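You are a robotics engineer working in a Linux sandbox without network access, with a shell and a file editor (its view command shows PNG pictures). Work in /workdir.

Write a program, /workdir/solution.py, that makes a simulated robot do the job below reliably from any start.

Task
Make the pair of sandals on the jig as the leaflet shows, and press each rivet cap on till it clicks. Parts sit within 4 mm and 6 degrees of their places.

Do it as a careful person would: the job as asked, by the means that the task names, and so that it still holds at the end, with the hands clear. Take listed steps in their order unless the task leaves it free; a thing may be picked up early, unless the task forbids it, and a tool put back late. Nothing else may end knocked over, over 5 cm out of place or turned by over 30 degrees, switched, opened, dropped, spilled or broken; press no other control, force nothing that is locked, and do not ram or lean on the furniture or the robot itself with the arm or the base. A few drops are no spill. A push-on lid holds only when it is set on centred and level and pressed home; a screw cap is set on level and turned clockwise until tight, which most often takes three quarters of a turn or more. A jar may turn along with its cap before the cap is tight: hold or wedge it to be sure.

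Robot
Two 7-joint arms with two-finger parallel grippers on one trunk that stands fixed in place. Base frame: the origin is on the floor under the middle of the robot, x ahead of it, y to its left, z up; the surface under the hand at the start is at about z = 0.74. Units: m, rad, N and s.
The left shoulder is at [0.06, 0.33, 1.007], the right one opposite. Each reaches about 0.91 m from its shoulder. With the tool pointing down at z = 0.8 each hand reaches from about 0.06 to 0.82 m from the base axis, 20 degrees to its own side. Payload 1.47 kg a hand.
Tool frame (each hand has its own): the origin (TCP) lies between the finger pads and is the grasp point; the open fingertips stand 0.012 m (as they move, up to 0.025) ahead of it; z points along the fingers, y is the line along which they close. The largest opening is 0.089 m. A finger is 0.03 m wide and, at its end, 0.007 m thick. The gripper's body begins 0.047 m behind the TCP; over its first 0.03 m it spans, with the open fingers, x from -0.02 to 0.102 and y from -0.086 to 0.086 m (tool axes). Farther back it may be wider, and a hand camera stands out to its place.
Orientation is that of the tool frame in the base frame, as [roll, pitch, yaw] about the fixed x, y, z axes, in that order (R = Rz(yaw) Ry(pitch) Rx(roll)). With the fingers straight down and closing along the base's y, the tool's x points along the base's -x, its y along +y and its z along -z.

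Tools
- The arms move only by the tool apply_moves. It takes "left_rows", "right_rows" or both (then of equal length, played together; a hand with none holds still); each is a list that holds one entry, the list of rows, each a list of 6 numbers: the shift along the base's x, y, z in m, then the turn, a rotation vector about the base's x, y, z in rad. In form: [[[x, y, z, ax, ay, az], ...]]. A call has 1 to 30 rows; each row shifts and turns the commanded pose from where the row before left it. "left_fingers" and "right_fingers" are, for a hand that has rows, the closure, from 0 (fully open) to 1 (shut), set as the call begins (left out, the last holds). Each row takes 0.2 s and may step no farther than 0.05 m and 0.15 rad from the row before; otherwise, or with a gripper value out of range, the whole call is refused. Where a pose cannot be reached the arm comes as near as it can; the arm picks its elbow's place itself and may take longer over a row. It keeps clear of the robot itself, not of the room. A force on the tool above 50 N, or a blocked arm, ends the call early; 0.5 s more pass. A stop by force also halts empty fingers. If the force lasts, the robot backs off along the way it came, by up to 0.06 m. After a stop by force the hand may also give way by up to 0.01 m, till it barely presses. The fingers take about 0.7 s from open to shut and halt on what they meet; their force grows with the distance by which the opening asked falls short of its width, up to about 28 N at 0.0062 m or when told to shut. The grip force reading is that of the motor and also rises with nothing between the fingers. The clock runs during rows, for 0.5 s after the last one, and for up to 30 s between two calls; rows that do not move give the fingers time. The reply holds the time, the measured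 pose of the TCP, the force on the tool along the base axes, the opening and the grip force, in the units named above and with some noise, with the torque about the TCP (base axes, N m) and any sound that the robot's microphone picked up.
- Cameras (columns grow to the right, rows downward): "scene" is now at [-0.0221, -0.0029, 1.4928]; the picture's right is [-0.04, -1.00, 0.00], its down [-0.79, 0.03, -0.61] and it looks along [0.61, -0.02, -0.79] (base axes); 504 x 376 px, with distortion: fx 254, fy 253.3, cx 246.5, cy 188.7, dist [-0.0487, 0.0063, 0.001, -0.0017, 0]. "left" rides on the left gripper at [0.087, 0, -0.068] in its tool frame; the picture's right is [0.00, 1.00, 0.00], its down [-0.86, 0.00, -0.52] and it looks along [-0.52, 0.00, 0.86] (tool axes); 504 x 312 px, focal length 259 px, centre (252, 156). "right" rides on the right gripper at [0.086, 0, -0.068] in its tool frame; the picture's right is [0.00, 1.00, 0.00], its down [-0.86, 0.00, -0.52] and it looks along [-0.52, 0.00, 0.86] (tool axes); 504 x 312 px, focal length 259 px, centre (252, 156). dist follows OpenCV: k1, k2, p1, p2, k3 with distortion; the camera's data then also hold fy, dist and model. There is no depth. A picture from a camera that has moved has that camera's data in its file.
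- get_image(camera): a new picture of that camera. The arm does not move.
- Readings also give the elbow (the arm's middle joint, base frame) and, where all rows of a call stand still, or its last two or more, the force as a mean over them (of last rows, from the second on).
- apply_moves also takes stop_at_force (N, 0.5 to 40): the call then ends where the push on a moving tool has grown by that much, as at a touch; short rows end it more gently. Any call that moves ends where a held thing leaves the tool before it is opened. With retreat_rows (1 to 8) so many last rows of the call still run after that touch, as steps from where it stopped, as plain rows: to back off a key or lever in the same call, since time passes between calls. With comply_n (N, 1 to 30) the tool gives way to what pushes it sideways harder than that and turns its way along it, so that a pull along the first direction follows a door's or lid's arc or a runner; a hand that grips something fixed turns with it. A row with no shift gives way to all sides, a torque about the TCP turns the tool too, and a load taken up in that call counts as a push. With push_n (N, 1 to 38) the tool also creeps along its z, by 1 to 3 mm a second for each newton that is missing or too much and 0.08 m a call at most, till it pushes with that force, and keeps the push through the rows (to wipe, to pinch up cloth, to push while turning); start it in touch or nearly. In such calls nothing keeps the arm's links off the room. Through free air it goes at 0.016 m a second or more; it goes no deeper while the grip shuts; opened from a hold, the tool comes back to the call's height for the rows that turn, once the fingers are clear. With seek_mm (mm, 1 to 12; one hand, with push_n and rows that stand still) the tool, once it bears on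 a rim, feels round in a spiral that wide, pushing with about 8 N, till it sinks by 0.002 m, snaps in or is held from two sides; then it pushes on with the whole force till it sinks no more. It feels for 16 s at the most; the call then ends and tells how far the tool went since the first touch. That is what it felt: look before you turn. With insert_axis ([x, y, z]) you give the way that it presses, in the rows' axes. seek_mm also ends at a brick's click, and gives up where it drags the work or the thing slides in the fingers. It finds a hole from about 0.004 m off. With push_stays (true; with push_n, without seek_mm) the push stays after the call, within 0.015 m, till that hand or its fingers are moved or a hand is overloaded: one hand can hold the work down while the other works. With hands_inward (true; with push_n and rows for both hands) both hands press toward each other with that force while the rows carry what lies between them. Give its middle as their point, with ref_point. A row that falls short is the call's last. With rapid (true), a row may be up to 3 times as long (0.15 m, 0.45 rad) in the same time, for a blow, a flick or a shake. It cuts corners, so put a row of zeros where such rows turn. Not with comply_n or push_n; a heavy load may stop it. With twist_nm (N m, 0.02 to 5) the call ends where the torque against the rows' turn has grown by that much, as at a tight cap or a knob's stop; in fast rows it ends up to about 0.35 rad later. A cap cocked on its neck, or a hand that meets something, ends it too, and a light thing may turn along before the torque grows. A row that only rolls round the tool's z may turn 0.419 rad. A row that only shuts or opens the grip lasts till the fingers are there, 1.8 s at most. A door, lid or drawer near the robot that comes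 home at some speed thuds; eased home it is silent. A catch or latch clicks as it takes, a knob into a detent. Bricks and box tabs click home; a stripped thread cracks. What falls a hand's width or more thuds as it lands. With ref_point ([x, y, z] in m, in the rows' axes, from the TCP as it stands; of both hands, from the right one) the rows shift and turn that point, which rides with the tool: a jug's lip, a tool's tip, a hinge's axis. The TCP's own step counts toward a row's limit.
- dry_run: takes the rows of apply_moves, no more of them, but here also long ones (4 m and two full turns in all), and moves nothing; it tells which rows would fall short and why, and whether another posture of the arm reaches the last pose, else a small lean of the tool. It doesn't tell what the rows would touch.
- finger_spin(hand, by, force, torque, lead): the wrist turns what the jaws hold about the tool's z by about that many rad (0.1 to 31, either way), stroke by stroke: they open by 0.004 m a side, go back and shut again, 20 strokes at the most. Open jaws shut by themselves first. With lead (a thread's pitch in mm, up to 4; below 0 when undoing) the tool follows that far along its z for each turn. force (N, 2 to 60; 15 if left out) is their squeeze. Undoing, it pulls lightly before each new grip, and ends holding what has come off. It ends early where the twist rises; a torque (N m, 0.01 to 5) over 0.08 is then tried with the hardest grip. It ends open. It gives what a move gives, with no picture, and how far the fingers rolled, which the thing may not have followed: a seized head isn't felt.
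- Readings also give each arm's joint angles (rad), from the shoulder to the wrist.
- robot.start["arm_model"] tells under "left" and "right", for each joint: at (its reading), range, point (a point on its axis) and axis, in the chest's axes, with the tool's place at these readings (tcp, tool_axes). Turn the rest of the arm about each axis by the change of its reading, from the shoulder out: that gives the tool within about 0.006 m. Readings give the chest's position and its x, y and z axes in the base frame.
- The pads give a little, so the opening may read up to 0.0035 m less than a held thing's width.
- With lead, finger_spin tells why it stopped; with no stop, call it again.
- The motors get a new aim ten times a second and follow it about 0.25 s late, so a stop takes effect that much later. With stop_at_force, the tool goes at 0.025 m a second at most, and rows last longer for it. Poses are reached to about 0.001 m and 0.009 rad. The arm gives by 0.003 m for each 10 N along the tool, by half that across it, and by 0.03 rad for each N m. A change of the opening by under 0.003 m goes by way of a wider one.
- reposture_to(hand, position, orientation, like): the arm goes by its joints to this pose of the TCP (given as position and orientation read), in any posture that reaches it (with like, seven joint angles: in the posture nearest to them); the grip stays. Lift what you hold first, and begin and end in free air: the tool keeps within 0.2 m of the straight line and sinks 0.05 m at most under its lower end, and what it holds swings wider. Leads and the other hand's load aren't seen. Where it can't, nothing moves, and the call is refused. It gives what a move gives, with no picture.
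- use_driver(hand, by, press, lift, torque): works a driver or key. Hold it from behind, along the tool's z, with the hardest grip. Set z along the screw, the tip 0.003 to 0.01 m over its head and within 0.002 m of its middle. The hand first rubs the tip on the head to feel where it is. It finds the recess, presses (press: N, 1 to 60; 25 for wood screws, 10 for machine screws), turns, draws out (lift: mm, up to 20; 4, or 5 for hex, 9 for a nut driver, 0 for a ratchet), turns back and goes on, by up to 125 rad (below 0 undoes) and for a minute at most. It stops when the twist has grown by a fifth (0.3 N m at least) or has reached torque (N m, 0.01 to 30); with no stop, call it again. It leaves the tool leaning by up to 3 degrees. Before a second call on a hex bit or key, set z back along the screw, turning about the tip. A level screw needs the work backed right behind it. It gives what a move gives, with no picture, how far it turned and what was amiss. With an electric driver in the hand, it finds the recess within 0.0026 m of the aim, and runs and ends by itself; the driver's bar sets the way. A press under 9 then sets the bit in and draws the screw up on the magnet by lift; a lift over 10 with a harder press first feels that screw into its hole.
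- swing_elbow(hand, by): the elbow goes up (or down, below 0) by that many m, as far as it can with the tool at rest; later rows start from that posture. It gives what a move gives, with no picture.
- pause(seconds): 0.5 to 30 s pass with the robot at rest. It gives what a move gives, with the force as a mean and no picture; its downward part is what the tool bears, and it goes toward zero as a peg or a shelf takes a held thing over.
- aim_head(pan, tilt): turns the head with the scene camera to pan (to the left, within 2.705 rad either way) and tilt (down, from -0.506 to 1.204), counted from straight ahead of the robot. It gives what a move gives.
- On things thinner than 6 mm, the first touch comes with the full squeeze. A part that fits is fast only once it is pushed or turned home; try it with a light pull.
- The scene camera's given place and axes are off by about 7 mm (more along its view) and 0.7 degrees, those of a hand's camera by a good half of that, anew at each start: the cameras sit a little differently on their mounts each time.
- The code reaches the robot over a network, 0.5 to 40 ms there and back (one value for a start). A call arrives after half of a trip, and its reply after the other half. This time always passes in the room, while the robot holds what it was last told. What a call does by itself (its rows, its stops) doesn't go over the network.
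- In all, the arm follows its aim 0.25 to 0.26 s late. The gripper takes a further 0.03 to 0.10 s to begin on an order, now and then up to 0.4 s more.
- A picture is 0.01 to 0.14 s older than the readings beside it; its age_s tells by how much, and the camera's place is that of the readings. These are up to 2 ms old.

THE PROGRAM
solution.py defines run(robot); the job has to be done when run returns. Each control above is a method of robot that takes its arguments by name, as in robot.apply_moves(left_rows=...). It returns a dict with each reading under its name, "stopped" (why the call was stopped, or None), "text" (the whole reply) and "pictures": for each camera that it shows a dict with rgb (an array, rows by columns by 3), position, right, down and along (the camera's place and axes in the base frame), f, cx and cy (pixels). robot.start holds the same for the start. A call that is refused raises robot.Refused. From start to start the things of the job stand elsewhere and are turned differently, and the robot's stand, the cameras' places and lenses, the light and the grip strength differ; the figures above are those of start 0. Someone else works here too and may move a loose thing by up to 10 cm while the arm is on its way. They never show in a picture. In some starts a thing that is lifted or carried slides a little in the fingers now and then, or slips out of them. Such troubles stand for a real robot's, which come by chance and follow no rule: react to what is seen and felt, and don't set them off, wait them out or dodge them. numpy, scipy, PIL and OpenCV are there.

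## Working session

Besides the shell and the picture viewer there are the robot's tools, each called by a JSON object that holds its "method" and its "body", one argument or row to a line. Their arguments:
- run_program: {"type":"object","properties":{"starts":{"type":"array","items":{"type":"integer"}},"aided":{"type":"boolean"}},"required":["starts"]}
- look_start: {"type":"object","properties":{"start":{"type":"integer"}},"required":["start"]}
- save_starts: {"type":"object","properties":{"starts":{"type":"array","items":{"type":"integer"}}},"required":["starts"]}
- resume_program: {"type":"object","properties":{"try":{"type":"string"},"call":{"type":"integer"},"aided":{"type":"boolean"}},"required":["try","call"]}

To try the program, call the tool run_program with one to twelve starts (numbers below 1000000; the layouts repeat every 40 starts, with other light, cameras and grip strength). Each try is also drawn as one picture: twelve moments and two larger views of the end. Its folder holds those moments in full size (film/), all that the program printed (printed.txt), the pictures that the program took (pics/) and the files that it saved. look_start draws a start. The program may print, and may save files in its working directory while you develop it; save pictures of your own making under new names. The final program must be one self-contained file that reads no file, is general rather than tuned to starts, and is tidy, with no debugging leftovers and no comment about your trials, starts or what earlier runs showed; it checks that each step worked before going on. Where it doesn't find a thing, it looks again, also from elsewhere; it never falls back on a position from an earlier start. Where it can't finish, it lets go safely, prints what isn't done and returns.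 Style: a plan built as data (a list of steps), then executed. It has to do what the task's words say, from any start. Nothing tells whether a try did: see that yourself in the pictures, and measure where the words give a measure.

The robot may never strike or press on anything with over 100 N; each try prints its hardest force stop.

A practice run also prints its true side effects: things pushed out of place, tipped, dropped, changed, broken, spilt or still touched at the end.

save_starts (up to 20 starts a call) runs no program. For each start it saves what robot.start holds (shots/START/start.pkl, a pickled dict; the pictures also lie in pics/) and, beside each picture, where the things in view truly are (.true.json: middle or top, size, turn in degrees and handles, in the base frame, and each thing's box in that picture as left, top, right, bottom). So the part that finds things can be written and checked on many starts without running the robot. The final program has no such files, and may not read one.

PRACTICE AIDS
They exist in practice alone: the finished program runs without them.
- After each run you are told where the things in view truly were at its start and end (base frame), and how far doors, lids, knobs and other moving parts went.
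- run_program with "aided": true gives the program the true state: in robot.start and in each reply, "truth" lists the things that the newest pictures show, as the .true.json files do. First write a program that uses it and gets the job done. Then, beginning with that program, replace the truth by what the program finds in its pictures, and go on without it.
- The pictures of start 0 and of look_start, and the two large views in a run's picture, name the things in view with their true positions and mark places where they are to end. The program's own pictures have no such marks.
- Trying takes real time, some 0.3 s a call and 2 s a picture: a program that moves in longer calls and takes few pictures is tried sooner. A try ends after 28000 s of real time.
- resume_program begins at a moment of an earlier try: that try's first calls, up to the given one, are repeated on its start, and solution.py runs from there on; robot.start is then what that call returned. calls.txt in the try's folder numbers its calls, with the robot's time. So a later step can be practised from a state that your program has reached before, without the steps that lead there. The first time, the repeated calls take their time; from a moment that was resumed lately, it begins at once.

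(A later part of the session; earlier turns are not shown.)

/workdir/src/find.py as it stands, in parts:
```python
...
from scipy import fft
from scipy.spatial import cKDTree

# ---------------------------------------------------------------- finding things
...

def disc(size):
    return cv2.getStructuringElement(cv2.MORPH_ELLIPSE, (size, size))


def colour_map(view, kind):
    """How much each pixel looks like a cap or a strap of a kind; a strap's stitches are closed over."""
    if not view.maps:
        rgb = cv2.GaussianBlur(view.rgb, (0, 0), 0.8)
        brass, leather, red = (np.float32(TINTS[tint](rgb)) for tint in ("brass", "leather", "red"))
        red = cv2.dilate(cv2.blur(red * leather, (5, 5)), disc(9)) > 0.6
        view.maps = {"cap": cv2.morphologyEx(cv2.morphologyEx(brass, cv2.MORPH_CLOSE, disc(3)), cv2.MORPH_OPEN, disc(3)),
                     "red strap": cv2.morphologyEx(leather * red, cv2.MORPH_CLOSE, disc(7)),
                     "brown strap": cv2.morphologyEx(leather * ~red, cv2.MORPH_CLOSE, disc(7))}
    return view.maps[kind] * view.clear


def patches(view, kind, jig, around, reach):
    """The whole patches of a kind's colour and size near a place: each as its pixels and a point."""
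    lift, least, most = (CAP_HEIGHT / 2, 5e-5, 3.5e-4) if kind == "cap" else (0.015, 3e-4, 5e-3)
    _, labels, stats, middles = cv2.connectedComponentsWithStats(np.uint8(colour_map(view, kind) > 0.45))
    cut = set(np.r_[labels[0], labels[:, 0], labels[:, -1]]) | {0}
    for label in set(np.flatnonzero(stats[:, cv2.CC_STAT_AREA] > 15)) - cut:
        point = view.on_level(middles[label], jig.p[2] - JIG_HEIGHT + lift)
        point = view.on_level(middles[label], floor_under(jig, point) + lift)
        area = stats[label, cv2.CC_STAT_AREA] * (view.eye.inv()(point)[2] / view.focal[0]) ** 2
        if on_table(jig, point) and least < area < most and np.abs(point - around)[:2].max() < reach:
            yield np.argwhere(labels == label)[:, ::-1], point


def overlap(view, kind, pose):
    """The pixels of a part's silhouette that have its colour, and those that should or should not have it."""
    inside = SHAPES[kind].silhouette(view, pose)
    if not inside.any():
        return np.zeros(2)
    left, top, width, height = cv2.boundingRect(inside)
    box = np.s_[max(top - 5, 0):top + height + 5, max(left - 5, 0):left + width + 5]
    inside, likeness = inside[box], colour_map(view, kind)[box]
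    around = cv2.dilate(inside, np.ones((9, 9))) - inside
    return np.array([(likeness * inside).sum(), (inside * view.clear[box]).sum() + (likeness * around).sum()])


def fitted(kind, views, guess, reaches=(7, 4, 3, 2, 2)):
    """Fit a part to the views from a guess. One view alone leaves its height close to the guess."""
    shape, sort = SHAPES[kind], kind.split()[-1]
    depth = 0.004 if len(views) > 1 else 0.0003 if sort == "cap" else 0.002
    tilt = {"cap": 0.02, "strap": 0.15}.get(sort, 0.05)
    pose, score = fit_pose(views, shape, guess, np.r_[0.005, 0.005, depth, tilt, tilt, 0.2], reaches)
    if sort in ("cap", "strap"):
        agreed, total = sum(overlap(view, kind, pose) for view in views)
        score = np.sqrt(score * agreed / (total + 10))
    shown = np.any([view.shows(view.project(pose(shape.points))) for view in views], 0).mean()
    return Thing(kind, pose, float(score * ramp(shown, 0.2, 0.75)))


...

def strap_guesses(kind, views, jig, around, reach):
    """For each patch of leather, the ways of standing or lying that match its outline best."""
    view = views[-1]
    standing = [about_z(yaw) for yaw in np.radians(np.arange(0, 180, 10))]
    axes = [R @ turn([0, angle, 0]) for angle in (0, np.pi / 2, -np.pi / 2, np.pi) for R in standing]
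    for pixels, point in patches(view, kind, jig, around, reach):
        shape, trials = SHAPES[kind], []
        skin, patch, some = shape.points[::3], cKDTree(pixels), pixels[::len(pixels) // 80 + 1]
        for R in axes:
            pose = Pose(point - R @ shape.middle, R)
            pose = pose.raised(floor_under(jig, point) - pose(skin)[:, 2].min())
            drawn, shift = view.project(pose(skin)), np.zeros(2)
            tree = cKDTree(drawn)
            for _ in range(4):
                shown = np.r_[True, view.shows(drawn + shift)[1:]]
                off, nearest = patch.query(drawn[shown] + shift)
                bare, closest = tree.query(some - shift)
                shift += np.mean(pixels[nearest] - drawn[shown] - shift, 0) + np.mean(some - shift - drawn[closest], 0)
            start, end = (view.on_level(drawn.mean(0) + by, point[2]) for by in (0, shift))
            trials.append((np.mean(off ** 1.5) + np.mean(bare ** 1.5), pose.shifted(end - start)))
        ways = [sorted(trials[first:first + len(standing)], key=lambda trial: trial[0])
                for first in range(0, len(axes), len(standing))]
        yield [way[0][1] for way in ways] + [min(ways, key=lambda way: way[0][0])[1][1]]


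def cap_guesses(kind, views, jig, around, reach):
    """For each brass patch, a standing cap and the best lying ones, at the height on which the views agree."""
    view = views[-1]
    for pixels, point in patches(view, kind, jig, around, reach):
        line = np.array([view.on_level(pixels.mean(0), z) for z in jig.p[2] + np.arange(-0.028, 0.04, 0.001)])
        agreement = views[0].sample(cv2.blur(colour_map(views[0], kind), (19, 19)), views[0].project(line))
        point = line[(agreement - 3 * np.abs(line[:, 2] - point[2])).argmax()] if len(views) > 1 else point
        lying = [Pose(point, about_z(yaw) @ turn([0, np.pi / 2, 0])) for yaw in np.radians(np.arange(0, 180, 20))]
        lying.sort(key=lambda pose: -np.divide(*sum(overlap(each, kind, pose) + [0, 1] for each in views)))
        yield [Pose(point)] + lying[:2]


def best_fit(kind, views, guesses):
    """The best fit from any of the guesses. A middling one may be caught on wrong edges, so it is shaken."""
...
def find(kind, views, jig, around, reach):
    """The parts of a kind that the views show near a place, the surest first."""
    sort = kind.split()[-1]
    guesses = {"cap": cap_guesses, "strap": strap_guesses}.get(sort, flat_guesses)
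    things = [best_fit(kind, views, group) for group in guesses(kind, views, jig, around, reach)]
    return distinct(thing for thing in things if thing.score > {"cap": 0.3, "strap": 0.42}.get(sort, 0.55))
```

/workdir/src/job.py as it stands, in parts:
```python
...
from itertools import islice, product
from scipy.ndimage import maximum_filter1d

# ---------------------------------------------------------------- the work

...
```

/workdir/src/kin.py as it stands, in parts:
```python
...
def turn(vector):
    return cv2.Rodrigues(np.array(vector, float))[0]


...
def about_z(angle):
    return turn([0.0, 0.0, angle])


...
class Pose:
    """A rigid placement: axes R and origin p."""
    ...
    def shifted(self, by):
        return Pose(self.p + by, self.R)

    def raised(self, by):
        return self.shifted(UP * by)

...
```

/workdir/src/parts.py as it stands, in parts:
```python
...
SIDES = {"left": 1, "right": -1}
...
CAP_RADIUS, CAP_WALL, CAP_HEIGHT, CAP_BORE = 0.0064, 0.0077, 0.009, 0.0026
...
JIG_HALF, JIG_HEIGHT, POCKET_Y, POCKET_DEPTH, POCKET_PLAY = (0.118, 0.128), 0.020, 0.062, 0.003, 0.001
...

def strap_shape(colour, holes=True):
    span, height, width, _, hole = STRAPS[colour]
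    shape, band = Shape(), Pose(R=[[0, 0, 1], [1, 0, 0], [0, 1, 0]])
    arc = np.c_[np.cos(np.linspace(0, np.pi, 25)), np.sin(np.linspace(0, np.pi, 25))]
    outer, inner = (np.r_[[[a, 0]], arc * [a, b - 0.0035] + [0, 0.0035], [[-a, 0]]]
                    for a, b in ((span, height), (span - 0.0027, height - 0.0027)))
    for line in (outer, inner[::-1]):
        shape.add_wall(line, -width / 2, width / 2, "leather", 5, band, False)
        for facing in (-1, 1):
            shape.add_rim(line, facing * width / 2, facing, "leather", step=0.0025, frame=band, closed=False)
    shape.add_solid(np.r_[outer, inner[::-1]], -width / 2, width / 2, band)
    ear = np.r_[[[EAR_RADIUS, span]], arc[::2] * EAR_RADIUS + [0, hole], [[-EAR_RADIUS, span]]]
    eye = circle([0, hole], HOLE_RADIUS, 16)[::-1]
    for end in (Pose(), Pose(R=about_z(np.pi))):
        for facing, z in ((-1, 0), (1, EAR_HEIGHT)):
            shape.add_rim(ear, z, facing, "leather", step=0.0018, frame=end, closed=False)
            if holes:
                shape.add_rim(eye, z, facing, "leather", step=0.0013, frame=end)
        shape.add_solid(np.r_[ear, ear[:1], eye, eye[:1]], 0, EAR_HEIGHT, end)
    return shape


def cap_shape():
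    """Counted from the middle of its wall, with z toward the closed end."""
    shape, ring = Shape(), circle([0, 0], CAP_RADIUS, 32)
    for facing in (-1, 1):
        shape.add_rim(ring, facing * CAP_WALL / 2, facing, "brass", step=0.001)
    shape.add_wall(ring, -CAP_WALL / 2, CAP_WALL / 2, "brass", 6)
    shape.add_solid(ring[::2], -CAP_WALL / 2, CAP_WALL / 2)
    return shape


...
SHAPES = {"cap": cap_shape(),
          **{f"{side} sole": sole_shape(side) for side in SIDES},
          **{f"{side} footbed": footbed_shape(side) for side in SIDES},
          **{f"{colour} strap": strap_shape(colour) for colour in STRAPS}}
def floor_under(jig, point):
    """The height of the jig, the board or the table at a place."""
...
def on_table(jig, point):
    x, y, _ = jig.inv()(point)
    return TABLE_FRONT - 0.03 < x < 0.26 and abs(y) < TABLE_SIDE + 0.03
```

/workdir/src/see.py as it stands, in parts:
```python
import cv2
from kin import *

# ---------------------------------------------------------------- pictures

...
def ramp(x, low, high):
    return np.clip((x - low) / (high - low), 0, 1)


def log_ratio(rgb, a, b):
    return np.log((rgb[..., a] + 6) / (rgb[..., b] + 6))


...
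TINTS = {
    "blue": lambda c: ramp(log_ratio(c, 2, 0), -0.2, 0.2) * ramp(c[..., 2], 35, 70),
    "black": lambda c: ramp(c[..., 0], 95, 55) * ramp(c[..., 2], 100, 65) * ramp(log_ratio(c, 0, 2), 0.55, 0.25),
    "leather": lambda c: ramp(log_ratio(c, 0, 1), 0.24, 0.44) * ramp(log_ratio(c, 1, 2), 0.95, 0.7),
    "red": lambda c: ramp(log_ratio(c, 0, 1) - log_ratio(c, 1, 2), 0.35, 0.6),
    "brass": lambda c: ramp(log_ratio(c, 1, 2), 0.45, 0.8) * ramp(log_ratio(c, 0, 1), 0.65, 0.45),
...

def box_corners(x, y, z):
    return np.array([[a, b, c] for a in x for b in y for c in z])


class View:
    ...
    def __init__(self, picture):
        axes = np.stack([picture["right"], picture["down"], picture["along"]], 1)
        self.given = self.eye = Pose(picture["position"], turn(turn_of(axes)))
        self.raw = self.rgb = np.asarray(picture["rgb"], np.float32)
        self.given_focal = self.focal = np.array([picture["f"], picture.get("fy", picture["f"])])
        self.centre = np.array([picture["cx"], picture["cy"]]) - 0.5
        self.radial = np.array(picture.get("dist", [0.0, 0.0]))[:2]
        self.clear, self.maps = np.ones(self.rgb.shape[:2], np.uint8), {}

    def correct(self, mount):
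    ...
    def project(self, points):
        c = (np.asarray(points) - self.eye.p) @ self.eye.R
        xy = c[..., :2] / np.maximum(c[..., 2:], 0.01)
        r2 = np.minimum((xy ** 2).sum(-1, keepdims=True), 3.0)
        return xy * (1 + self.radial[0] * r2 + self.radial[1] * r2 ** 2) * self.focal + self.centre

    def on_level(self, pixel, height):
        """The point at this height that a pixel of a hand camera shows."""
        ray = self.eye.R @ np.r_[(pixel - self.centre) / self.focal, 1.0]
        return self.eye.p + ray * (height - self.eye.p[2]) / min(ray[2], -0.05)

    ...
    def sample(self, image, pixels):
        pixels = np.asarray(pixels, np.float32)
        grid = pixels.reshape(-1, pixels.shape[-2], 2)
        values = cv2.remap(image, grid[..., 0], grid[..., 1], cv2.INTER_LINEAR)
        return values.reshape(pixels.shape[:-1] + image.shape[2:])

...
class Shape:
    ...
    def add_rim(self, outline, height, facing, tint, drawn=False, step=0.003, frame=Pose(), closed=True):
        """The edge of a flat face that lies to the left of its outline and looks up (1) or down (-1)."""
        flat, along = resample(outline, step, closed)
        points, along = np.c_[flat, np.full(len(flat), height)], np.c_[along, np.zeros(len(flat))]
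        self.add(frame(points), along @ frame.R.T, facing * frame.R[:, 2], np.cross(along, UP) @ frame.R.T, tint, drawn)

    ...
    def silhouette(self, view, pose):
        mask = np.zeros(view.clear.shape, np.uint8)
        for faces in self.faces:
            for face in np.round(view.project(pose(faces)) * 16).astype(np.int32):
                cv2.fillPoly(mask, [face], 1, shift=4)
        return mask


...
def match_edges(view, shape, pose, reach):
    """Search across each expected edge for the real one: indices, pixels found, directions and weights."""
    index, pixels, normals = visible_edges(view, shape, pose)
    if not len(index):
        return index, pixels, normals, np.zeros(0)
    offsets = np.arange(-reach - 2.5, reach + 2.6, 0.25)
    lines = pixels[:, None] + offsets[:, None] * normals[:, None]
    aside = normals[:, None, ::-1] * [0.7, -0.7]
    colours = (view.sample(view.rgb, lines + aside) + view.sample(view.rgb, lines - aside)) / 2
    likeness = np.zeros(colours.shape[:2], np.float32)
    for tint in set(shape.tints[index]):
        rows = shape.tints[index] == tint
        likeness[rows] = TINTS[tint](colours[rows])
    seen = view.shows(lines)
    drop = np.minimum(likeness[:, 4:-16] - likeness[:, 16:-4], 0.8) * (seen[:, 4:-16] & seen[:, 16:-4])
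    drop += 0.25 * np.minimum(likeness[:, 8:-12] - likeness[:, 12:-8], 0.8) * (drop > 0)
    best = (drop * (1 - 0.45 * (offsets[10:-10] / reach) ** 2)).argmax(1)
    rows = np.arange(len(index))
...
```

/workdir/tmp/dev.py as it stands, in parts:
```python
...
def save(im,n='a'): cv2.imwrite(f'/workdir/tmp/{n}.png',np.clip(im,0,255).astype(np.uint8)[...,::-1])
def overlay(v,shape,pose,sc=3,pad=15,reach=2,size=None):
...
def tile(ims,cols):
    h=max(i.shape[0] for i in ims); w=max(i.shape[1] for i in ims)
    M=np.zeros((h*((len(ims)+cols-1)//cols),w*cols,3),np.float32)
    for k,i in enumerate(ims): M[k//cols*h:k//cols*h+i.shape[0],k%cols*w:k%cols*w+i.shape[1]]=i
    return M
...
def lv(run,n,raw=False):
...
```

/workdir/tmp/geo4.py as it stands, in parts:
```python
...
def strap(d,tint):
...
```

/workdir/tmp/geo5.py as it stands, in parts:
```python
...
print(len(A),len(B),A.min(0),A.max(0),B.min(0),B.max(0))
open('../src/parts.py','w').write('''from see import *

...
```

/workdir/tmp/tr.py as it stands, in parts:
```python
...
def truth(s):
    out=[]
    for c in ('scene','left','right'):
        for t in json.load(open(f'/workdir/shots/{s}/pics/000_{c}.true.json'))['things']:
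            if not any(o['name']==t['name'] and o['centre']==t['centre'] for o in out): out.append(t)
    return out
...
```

View /workdir/tmp/a.png

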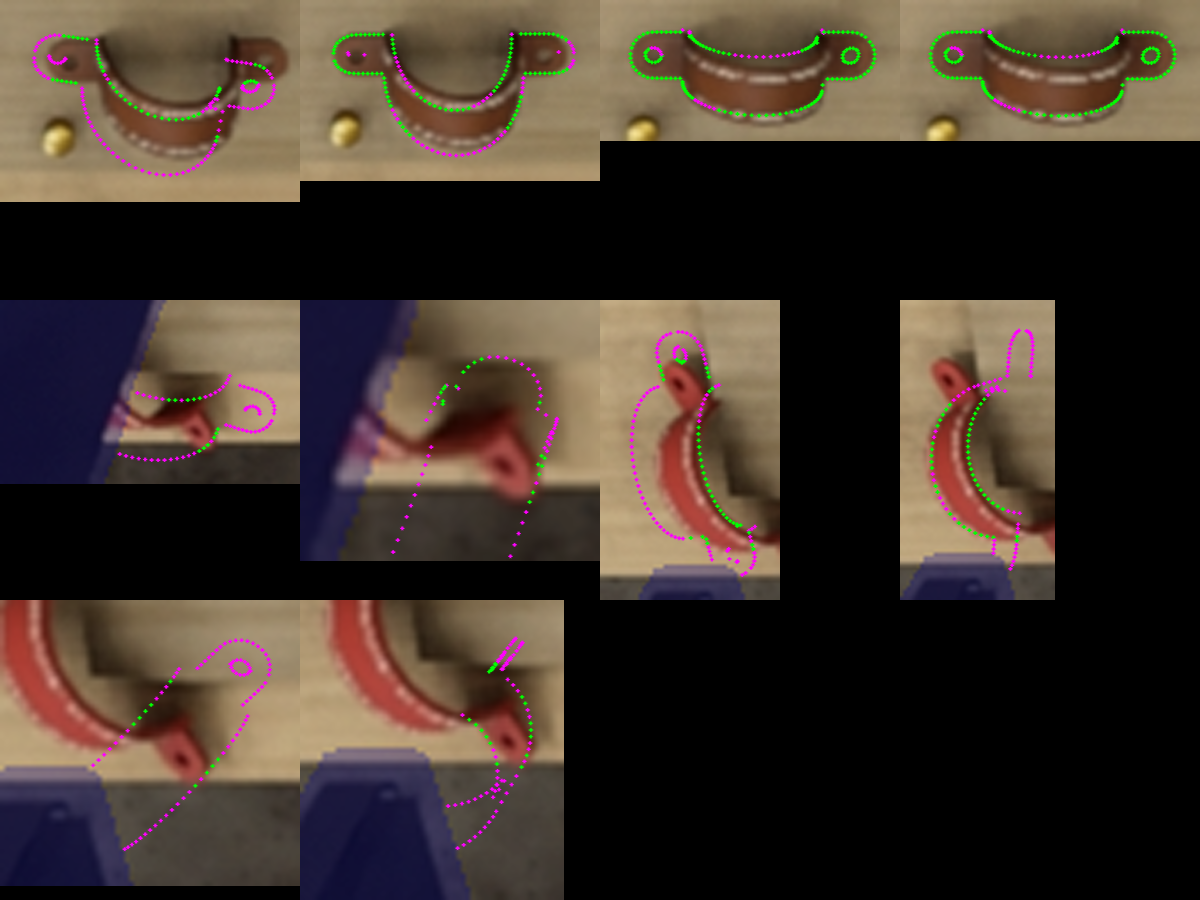

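```bash
cd /workdir && cat tmp/tr.py; cat tmp/sv.py; ls runs; python3 - <<'E'
import sys; sys.path[:0]=['tmp']
from tr import truth
for s in range(40):
    T=truth(s)
    T=T if isinstance(T,list) else list(T.values())
    print(s,[(t['name'][:3],t['tilt'],t['centre'][2]) for t in T if 'strap' in t['name'] and t['tilt']>2],[(t['tilt']) for t in T if 'cap' in t['name'] and t['tilt']>2], sum('strap' in t['name'] for t in T), sum('cap' in t['name'] for t in T))
E
```

```text
import json,collections
import numpy as np
def truth(s):
    out=[]
    for c in ('scene','left','right'):
        for t in json.load(open(f'/workdir/shots/{s}/pics/000_{c}.true.json'))['things']:
            if not any(o['name']==t['name'] and o['centre']==t['centre'] for o in out): out.append(t)
    return out
if __name__=='__main__':
    by=collections.defaultdict(list)
    for s in range(40):
        T=truth(s)
        if len(T)!=16: print(s,len(T),collections.Counter(t['name'] for t in T))
        for t in T: by[t['name']].append((s,t))
    for n,l in by.items():
        c=np.array([t['centre'] for s,t in l])
        print(n,len(l),c.min(0),c.max(0),set(tuple(t['size']) for s,t in l))
        if 'cap' in n:
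            print([(s,t['tilt'],t['centre']) for s,t in l if t['tilt']>0])
        elif 'strap' in n:
            print([(s,t['tilt'],t['centre'],t['yaw']) for s,t in l if t['tilt']>0 or t['centre'][0]>0.56 or t['centre'][0]<0.40])
        else: print([(s,t['centre'][0],t['centre'][1],t['yaw'])+((t['tilt'],) if t['tilt'] else ()) for s,t in l])
from dev import *
from find import *
from tr import truth
NAME={'left sole':'left-foot sandal sole','right sole':'right-foot sandal sole','left footbed':'left-foot cork footbed','right footbed':'right-foot cork footbed','red strap':'red toe strap','brown strap':'brown instep strap','cap':'rivet cap'}
ims=[]
for run in sys.argv[1:]:
    s=int(run.split('start')[1])%40; T=truth(s); allt=[]; t0=time.time()
    for ns in ((4,5),(10,11)):
        V=[lv(run,n) for n in ns]; J=V[0].jig; mid=J([0,0.25*SIDES[V[0].h],0])
        for kind in SHAPES:
            if 'sole' in kind or 'bed' in kind: th=find(kind,V,J,mid,0.22)
            else: th=[t for v in V for t in find(kind,[v],J,mid,0.5)]
            for t in th: t.V=V
            allt+=th
    print(run,round(time.time()-t0,1),end=' ')
    last=None
    for t in sorted(distinct(allt),key=lambda t:t.kind):
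        c=[o for o in T if o['name']==NAME[t.kind]] or [dict(centre=np.zeros(3))]; o=min(c,key=lambda o:np.linalg.norm(o['centre']-t.middle)); d=(t.middle-o['centre'])*1e3
        if t.kind!=last: print(('\n' if t.kind=='cap' or last=='cap' else '')+' ',t.kind,end=': ')
        last=t.kind
        print('%.2f'%t.score,('d%.0f'%np.linalg.norm(d)+(' t%d/%d'%(np.degrees(t.pose.tilt),o['tilt']) if t.sort!='cap' else '')) if np.linalg.norm(d)<20 else '?%s'%(J.inv()(t.middle)*1e3).round().astype(int)[:2],end=', ')
    print()
002_start1
004_start0
005_start0
006_start0
007_start0
007_start16
008_start0
009_start0
009_start35
010_start35
011_start1
011_start19
011_start2
011_start28
012_start5
013_start5
0 [('red', 6, 0.76)] [85] 4 8
1 [('red', 8, 0.76), ('red', 90, 0.753), ('bro', 7, 0.769)] [88] 4 8
2 [] [180] 4 8
3 [('red', 6, 0.76)] [] 4 0
4 [('red', 7, 0.76), ('red', 14, 0.76)] [180] 4 8
5 [('red', 27, 0.759)] [] 4 3
6 [('red', 6, 0.76)] [180] 4 8
7 [('red', 6, 0.76), ('bro', 7, 0.769), ('red', 6, 0.76), ('bro', 7, 0.769)] [180] 4 8
8 [('red', 6, 0.76)] [180] 4 8
9 [] [] 4 8
10 [('bro', 7, 0.769), ('red', 6, 0.76), ('bro', 7, 0.769)] [90] 4 8
11 [('red', 6, 0.76), ('bro', 7, 0.769), ('red', 6, 0.76)] [] 4 4
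12 [] [89] 4 8
13 [('red', 6, 0.76)] [] 4 8
14 [('red', 6, 0.76), ('bro', 7, 0.769)] [] 4 4
15 [('red', 6, 0.76), ('bro', 7, 0.769)] [] 4 8
16 [('bro', 7, 0.769), ('red', 7, 0.76)] [] 4 2
17 [] [] 4 8
18 [('red', 6, 0.76)] [180] 4 8
19 [('red', 6, 0.76), ('bro', 7, 0.769), ('bro', 90, 0.75)] [180] 4 8
20 [('red', 6, 0.76)] [] 4 2
21 [('red', 6, 0.76), ('red', 6, 0.76), ('bro', 7, 0.769)] [] 4 4
22 [('red', 6, 0.76)] [88] 4 7
23 [('bro', 7, 0.769)] [] 4 8
24 [] [] 4 5
25 [('red', 6, 0.76)] [] 4 1
26 [('red', 7, 0.76), ('bro', 7, 0.769), ('red', 6, 0.76)] [180] 4 8
27 [('bro', 7, 0.769)] [] 4 8
28 [('red', 6, 0.76), ('bro', 90, 0.75), ('red', 6, 0.76)] [] 4 3
29 [('red', 7, 0.76), ('red', 6, 0.76), ('bro', 7, 0.769)] [] 4 8
30 [('red', 6, 0.76), ('bro', 7, 0.769)] [] 4 2
31 [('red', 9, 0.759), ('bro', 7, 0.769), ('red', 18, 0.76)] [180] 4 8
32 [('red', 90, 0.753), ('red', 6, 0.76)] [85] 4 8
33 [('red', 7, 0.76)] [] 4 0
34 [] [] 4 8
35 [('bro', 90, 0.75), ('red', 6, 0.76)] [] 4 1
36 [('red', 6, 0.76)] [] 4 6
37 [('red', 6, 0.76), ('red', 6, 0.76)] [] 4 5
38 [] [] 4 8
39 [('red', 6, 0.76)] [] 4 5
```

```bash
cd /workdir && head -12 runs/012_start5/calls.txt | cut -c1-200; tail -2 runs/012_start5/calls.txt | cut -c1-200; grep -c 'pic v' runs/012_start5/log.txt; grep -c '^   t[0-9]' runs/012_start5/log.txt; nproc; free -g | head -2; cd tmp; cat > t4.py <<'E'
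from dev import *
from find import *
ims=[]
for run,n in (('012_start5',9),('012_start5',11),('009_start35',5),('011_start19',5),('011_start28',11),('011_start1',5)):
    v=lv(run,n)
    rgb = cv2.GaussianBlur(v.rgb, (0, 0), 0.8)
    L=TINTS['leather'](rgb); Rd=TINTS['red'](rgb)
    ims.append(np.r_[v.rgb[60:230],np.stack([L*255,L*255*(1-Rd),L*0],-1)[60:230]])
save(tile(ims,3))
E
python3 t4.py
```

```text
1 5.1 s reposture_to
2 6.0 s apply_moves
3 8.2 s reposture_to
4 9.1 s apply_moves
5 9.1 s get_image
6 9.8 s apply_moves
7 12.7 s reposture_to
8 13.6 s apply_moves
9 13.6 s get_image
10 16.2 s reposture_to
11 17.1 s apply_moves
12 17.1 s get_image
174 233.6 s apply_moves
175 233.6 s get_image
37
138
2
               total        used        free      shared  buff/cache   available
Mem:               3           0           3           0           0           3
```

View /workdir/tmp/a.png

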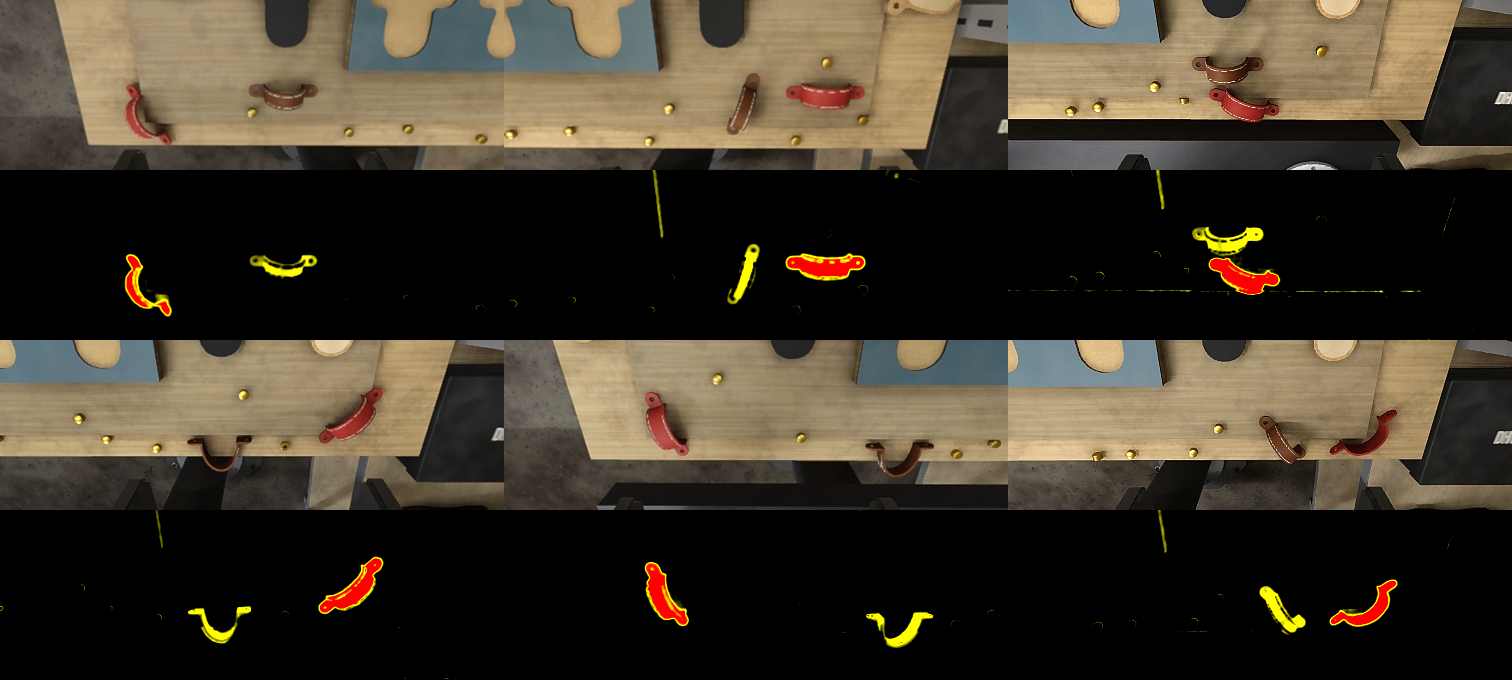

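```bash
cd /workdir && python3 - <<'E'
import re
s=open('src/see.py').read()
s=s.replace('''import cv2
from kin import *
''','''import cv2
from functools import cached_property
from kin import *
''')
s=s.replace('''def box_corners(''','''def disc(size):
    return cv2.getStructuringElement(cv2.MORPH_ELLIPSE, (size, size))


def box_corners(''')
s=s.replace('''        self.clear, self.maps = np.ones(self.rgb.shape[:2], np.uint8), {}
''','''        self.clear = np.ones(self.rgb.shape[:2], np.uint8)

    @cached_property
    def unstitched(self):
        """The picture without thin bright lines, such as the seams of a strap."""
        return cv2.morphologyEx(cv2.GaussianBlur(self.rgb, (0, 0), 0.6), cv2.MORPH_OPEN, disc(5))

    @cached_property
    def likeness(self):
        """How much each pixel looks like a cap, like a strap, and like a red one."""
        brass = np.float32(TINTS["brass"](cv2.GaussianBlur(self.rgb, (0, 0), 0.8)))
        leather, red = (np.float32(TINTS[tint](self.unstitched)) for tint in ("leather", "red"))
        return {"cap": cv2.morphologyEx(cv2.morphologyEx(brass, cv2.MORPH_CLOSE, disc(3)), cv2.MORPH_OPEN, disc(3)),
                "strap": cv2.morphologyEx(leather, cv2.MORPH_CLOSE, disc(3)), "red": red}
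''')
s=s.replace('''    colours = (view.sample(view.rgb, lines + aside) + view.sample(view.rgb, lines - aside)) / 2
''','''    picture = view.unstitched if shape.tints[0] == "leather" else view.rgb
    colours = (view.sample(picture, lines + aside) + view.sample(picture, lines - aside)) / 2
''')
open('src/see.py','w').write(s)
E
cd tmp; cat > t4.py <<'E'
from dev import *
from parts import *
ims=[]
for run,n in (('012_start5',9),('012_start5',11),('009_start35',5),('011_start19',5),('011_start28',11),('011_start1',5)):
    v=lv(run,n)
    L=v.likeness['strap']; Rd=v.likeness['red']
    ims.append(np.r_[v.unstitched[100:220],np.stack([L*255,L*255*(1-Rd),L*0],-1)[100:220]])
save(tile(ims,3))
E
python3 t4.py
```

```text
(no output)
```

View /workdir/tmp/a.png

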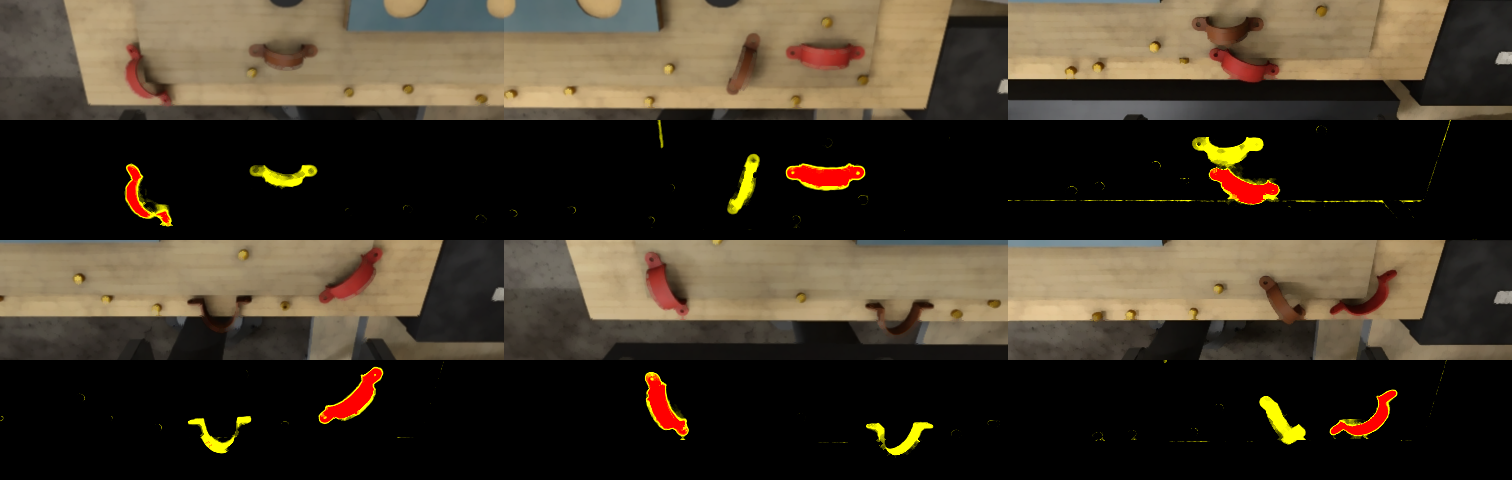

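```bash
cd /workdir && python3 - <<'E'
s=open('src/find.py').read()
a=s.index('def disc(size):'); b=s.index('def overlap(')
s=s[:a]+'''def colour_map(view, kind):
    """How much each pixel looks like a cap or a strap of a kind."""
    likeness = view.likeness[kind.split()[-1]] * view.clear
    return likeness * (1 - cv2.dilate(view.likeness["red"], disc(7))) if kind == "brown strap" else likeness


def patches(view, kind, jig, around, reach):
    """The patches of a kind's colour and size near a place: each as its middle in the picture and on the table."""
    lift, least, most = (CAP_HEIGHT / 2, 5e-5, 3.5e-4) if kind == "cap" else (0.015, 1.5e-4, 6e-3)
    likeness = colour_map(view, kind) * (view.likeness["red"] if kind == "red strap" else 1)
    _, labels, stats, middles = cv2.connectedComponentsWithStats(
        cv2.morphologyEx(np.uint8(likeness > 0.45), cv2.MORPH_OPEN, disc(3)))
    cut = set(np.r_[labels[0], labels[:, 0], labels[:, -1]]) | {0}
    for label in set(np.flatnonzero(stats[:, cv2.CC_STAT_AREA] > 15)) - cut:
        point = view.on_level(middles[label], jig.p[2] - JIG_HEIGHT + lift)
        point = view.on_level(middles[label], floor_under(jig, point) + lift)
        area = stats[label, cv2.CC_STAT_AREA] * (view.eye.inv()(point)[2] / view.focal[0]) ** 2
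        if on_table(jig, point) and least < area < most and np.abs(point - around)[:2].max() < reach:
            yield middles[label], point


'''+s[b:]
a=s.index('def strap_guesses('); b=s.index('def cap_guesses(')
s=s[:a]+'''def strap_guesses(kind, views, jig, around, reach):
    """For each patch of leather, the ways of standing, leaning or lying whose outlines cover it best."""
    view, shape = views[-1], SHAPES[kind]
    evidence = np.float32(2 * colour_map(view, kind) - view.clear)
    for _, point in patches(view, kind, jig, around, reach):
        slack, guesses = int(0.035 * view.focal[0] / np.linalg.norm(point - view.eye.p)), []
        padded = np.pad(evidence, slack)
        for lean, count in ((0.0, 18), (0.4, 36), (np.pi / 2, 36)):
            trials = []
            for yaw in np.radians(10) * np.arange(count):
                R = about_z(yaw) @ turn([0, lean, 0])
                pose = Pose(point - R @ shape.middle, R)
                pose = pose.raised(floor_under(jig, point) - pose(shape.corners)[:, 2].min())
                inside = shape.silhouette(view, pose)
                left, top, width, height = cv2.boundingRect(inside)
                if width:
                    cover = cv2.matchTemplate(padded[top:top + height + 2 * slack, left:left + width + 2 * slack],
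                                              np.float32(inside[top:top + height, left:left + width]), cv2.TM_CCORR)
                    _, score, _, shift = cv2.minMaxLoc(cover)
                    middle = pose(shape.middle)
                    moved = view.on_level(view.project(middle) + shift - slack, middle[2])
                    trials.append((score, pose.shifted(moved - middle)))
            guesses += [pose for _, pose in sorted(trials, key=lambda trial: -trial[0])[:2]]
        if guesses:
            yield guesses


'''+s[b:]
s=s.replace('''    for pixels, point in patches(view, kind, jig, around, reach):
        line = np.array([view.on_level(pixels.mean(0), z)''','''    for pixel, point in patches(view, kind, jig, around, reach):
        line = np.array([view.on_level(pixel, z)''')
s=s.replace("from scipy.spatial import cKDTree\n","")
open('src/find.py','w').write(s)
s=open('src/job.py').read()
s=s.replace("from scipy.ndimage import maximum_filter1d\n","from scipy.ndimage import maximum_filter1d\nfrom scipy.spatial import cKDTree\n")
open('src/job.py','w').write(s)
E
cd tmp; cat > sv.py <<'E'
from dev import *
from find import *
from tr import truth
NAME={'left sole':'left-foot sandal sole','right sole':'right-foot sandal sole','left footbed':'left-foot cork footbed','right footbed':'right-foot cork footbed','red strap':'red toe strap','brown strap':'brown instep strap','cap':'rivet cap'}
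ims=[]
for run in ['012_start5','009_start0','009_start35','011_start1','011_start19','011_start2','011_start28']:
    s=int(run.split('start')[1])%40; T=truth(s); t0=time.time()
    print(run,end=' ')
    for ns in (((8,9),(10,11)) if run[:3]=='012' else ((4,5),(10,11))):
        V=[lv(run,n) for n in ns]; J=V[0].jig; mid=J([0,0.25*SIDES[V[0].h],0])
        for kind in ('red strap','brown strap'):
          for G in ([V[1]],V):
            for t in find(kind,G,J,mid,0.3):
                c=[o for o in T if o['name']==NAME[t.kind]]; o=min(c,key=lambda o:np.linalg.norm(o['centre']-t.middle)); d=(t.middle-o['centre'])*1e3
                print(kind[0]+str(len(G)),'%.2f'%t.score,'d%.0f'%np.linalg.norm(d),'t%d/%d'%(np.degrees(t.pose.tilt),o['tilt']),end=', ')
    print(round(time.time()-t0,1))
E
python3 sv.py
```

```text
012_start5 r1 0.83 d2 t29/27, r2 0.81 d3 t29/27, b1 0.69 d6 t5/0, b2 0.66 d2 t5/0, r1 0.81 d2 t2/0, r2 0.81 d2 t1/0, b1 0.66 d6 t2/0, b2 0.64 d1 t7/0, 12.6
009_start0 r1 0.89 d4 t7/6, r2 0.88 d5 t6/6, b1 0.84 d2 t0/0, b2 0.79 d3 t0/0, r1 0.82 d3 t2/0, r2 0.83 d2 t1/0, b1 0.74 d5 t1/0, b2 0.74 d3 t0/0, 8.1
009_start35 r1 0.73 d2 t5/6, r2 0.73 d1 t6/6, b1 0.86 d2 t0/0, b2 0.79 d3 t0/0, r1 0.83 d3 t2/0, r2 0.84 d2 t1/0, b1 0.64 d8 t83/90, b2 0.63 d2 t84/90, 10.0
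011_start1 r1 0.92 d6 t89/90, r2 0.91 d2 t89/90, b1 0.82 d5 t4/7, b2 0.86 d1 t7/7, r1 0.87 d4 t8/8, r2 0.87 d2 t8/8, b1 0.64 d3 t6/0, b2 0.64 d1 t0/0, 7.3
011_start19 r1 0.84 d2 t2/0, r2 0.77 d20 t116/0, b1 0.65 d2 t85/90, b2 0.66 d4 t86/90, r1 0.85 d9 t7/6, r2 0.88 d1 t5/6, b1 0.73 d3 t7/7, b2 0.77 d1 t7/7, 12.2
011_start2 r1 0.84 d7 t2/0, r2 0.84 d3 t2/0, b1 0.73 d2 t1/0, b2 0.72 d1 t0/0, r1 0.82 d2 t1/0, r2 0.84 d0 t0/0, b1 0.77 d0 t1/0, b2 0.77 d1 t1/0, 7.9
011_start28 r1 0.78 d4 t8/6, r2 0.76 d0 t7/6, b1 0.75 d2 t6/0, b1 0.66 d9 t85/90, b2 0.71 d17 t85/90, b2 0.70 d1 t2/0, r1 0.84 d7 t9/6, r2 0.85 d0 t6/6, b1 0.73 d11 t87/90, b2 0.73 d5 t88/90, 13.1
```

```bash
cd /workdir/tmp && cat > t3.py <<'E'
from dev import *
from find import *
vs=[lv('011_start19',n) for n in (4,5)]
jig=vs[0].jig
ims=[]
for kind in ('red strap',):
  for group in ([vs[1]],vs):
    for gs in strap_guesses(kind,group,jig,jig([0,-0.25,0]),0.3):
        ts=[fitted(kind,group,g) for g in gs]
        print(kind,len(group),[(round(t.score,2),int(np.degrees(t.pose.tilt)),round(float(t.middle[2]),3)) for t in ts])
        b=best_fit(kind,group,gs)
        ims+= [overlay(v,t.shape,t.pose,size=300,pad=8) for t in (ts[0],b) for v in vs]
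save(tile(ims,4))
E
python3 t3.py
```

```text
red strap 1 [(0.83, 2, 0.765), (0.84, 2, 0.765), (0.72, 13, 0.767), (0.71, 13, 0.767), (0.76, 115, 0.756), (0.77, 117, 0.756)]
red strap 2 [(0.73, 11, 0.762), (0.73, 11, 0.761), (0.73, 11, 0.762), (0.73, 11, 0.762), (0.73, 112, 0.754), (0.74, 114, 0.753)]
```

View /workdir/tmp/a.png

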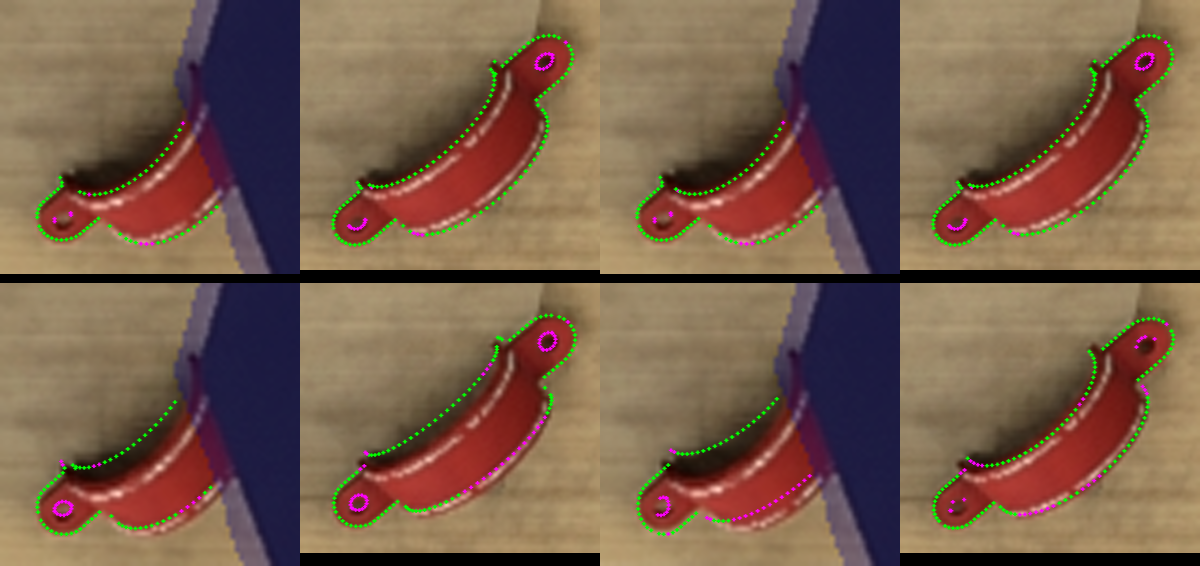

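```bash
cd /workdir && python3 - <<'E'
s=open('src/parts.py').read()
a=s.index('def strap_shape'); b=s.index('def cap_shape')
t=s[a:b].replace('"leather"','colour').replace('def strap_shape(colour, holes=True)','def strap_shape(colour)').replace('''            if holes:
                shape.add_rim(eye''','''            shape.add_rim(eye''')
s=s[:a]+t+s[b:]
open('src/parts.py','w').write(s)
s=open('src/see.py').read()
s=s.replace('"leather": lambda','"brown": lambda').replace('for tint in ("leather", "red"))','for tint in ("brown", "red"))').replace('shape.tints[0] == "leather"','shape.tints[0] in ("brown", "red")')
s=s.replace('ramp(log_ratio(c, 0, 1) - log_ratio(c, 1, 2), 0.35, 0.6)','ramp(log_ratio(c, 0, 1) - log_ratio(c, 1, 2), 0.2, 0.55)')
s=s.replace('''"strap": cv2.morphologyEx(leather, cv2.MORPH_CLOSE, disc(3)), "red": red}''','''"red strap": leather * red,
                "brown strap": cv2.morphologyEx(leather, cv2.MORPH_CLOSE, disc(3)) * (1 - cv2.dilate(ramp(red, 0.5, 1), disc(7)))}''')
open('src/see.py','w').write(s)
s=open('src/find.py').read()
a=s.index('def colour_map'); b=s.index('def patches')
s=s[:a]+'''def colour_map(view, kind):
    return view.likeness[kind] * view.clear


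'''+s[b:]
s=s.replace('''    likeness = colour_map(view, kind) * (view.likeness["red"] if kind == "red strap" else 1)
''','').replace("np.uint8(likeness > 0.45)","np.uint8(colour_map(view, kind) > 0.45)")
s=s.replace('''        score = np.sqrt(score * agreed / (total + 10))
''','''        score = np.sqrt(score * agreed / (total + 10))
    if sort == "strap":
        score *= 1 - 0.3 * ramp(min(pose.tilt - 0.4, abs(pose.tilt - np.pi / 2)), 0.12, 0.4)
''')
open('src/find.py','w').write(s)
E
cd tmp; python3 sv.py
```

```text
012_start5 r1 0.76 d7 t29/27, r2 0.73 d6 t30/27, b1 0.69 d6 t5/0, b2 0.66 d2 t5/0, r1 0.83 d2 t2/0, r2 0.77 d2 t2/0, b1 0.66 d6 t2/0, b2 0.64 d1 t7/0, 10.5
009_start0 r1 0.84 d3 t7/6, r2 0.85 d4 t6/6, b1 0.84 d2 t0/0, b2 0.79 d3 t0/0, r1 0.81 d2 t2/0, r2 0.82 d3 t3/0, b1 0.74 d5 t1/0, b2 0.74 d3 t0/0, 8.9
009_start35 r1 0.80 d6 t4/6, r2 0.78 d3 t5/6, b1 0.86 d2 t0/0, b2 0.79 d3 t0/0, r1 0.82 d2 t1/0, r2 0.79 d2 t1/0, b1 0.64 d8 t83/90, b2 0.63 d2 t84/90, 13.4
011_start1 r1 0.86 d9 t23/90, r2 0.89 d4 t88/90, b1 0.82 d5 t4/7, b2 0.86 d1 t7/7, r1 0.76 d8 t5/8, r2 0.75 d6 t6/8, b1 0.64 d3 t6/0, b2 0.64 d1 t0/0, 8.3
011_start19 r1 0.76 d2 t3/0, r2 0.77 d2 t2/0, b1 0.65 d2 t85/90, b2 0.66 d4 t86/90, r1 0.81 d4 t6/6, r2 0.82 d1 t6/6, b1 0.73 d3 t7/7, b2 0.77 d1 t7/7, 13.1
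011_start2 r1 0.77 d1 t1/0, r2 0.71 d1 t1/0, b1 0.73 d2 t1/0, b2 0.72 d1 t0/0, r1 0.80 d1 t2/0, r2 0.82 d0 t3/0, b1 0.77 d0 t1/0, b2 0.77 d1 t1/0, 11.3
011_start28 r1 0.79 d2 t8/6, r2 0.77 d1 t8/6, b1 0.75 d2 t6/0, b1 0.66 d9 t85/90, b2 0.71 d17 t85/90, b2 0.70 d1 t2/0, r1 0.82 d2 t8/6, r2 0.82 d2 t6/6, b1 0.73 d11 t87/90, b2 0.73 d5 t88/90, 13.5
```

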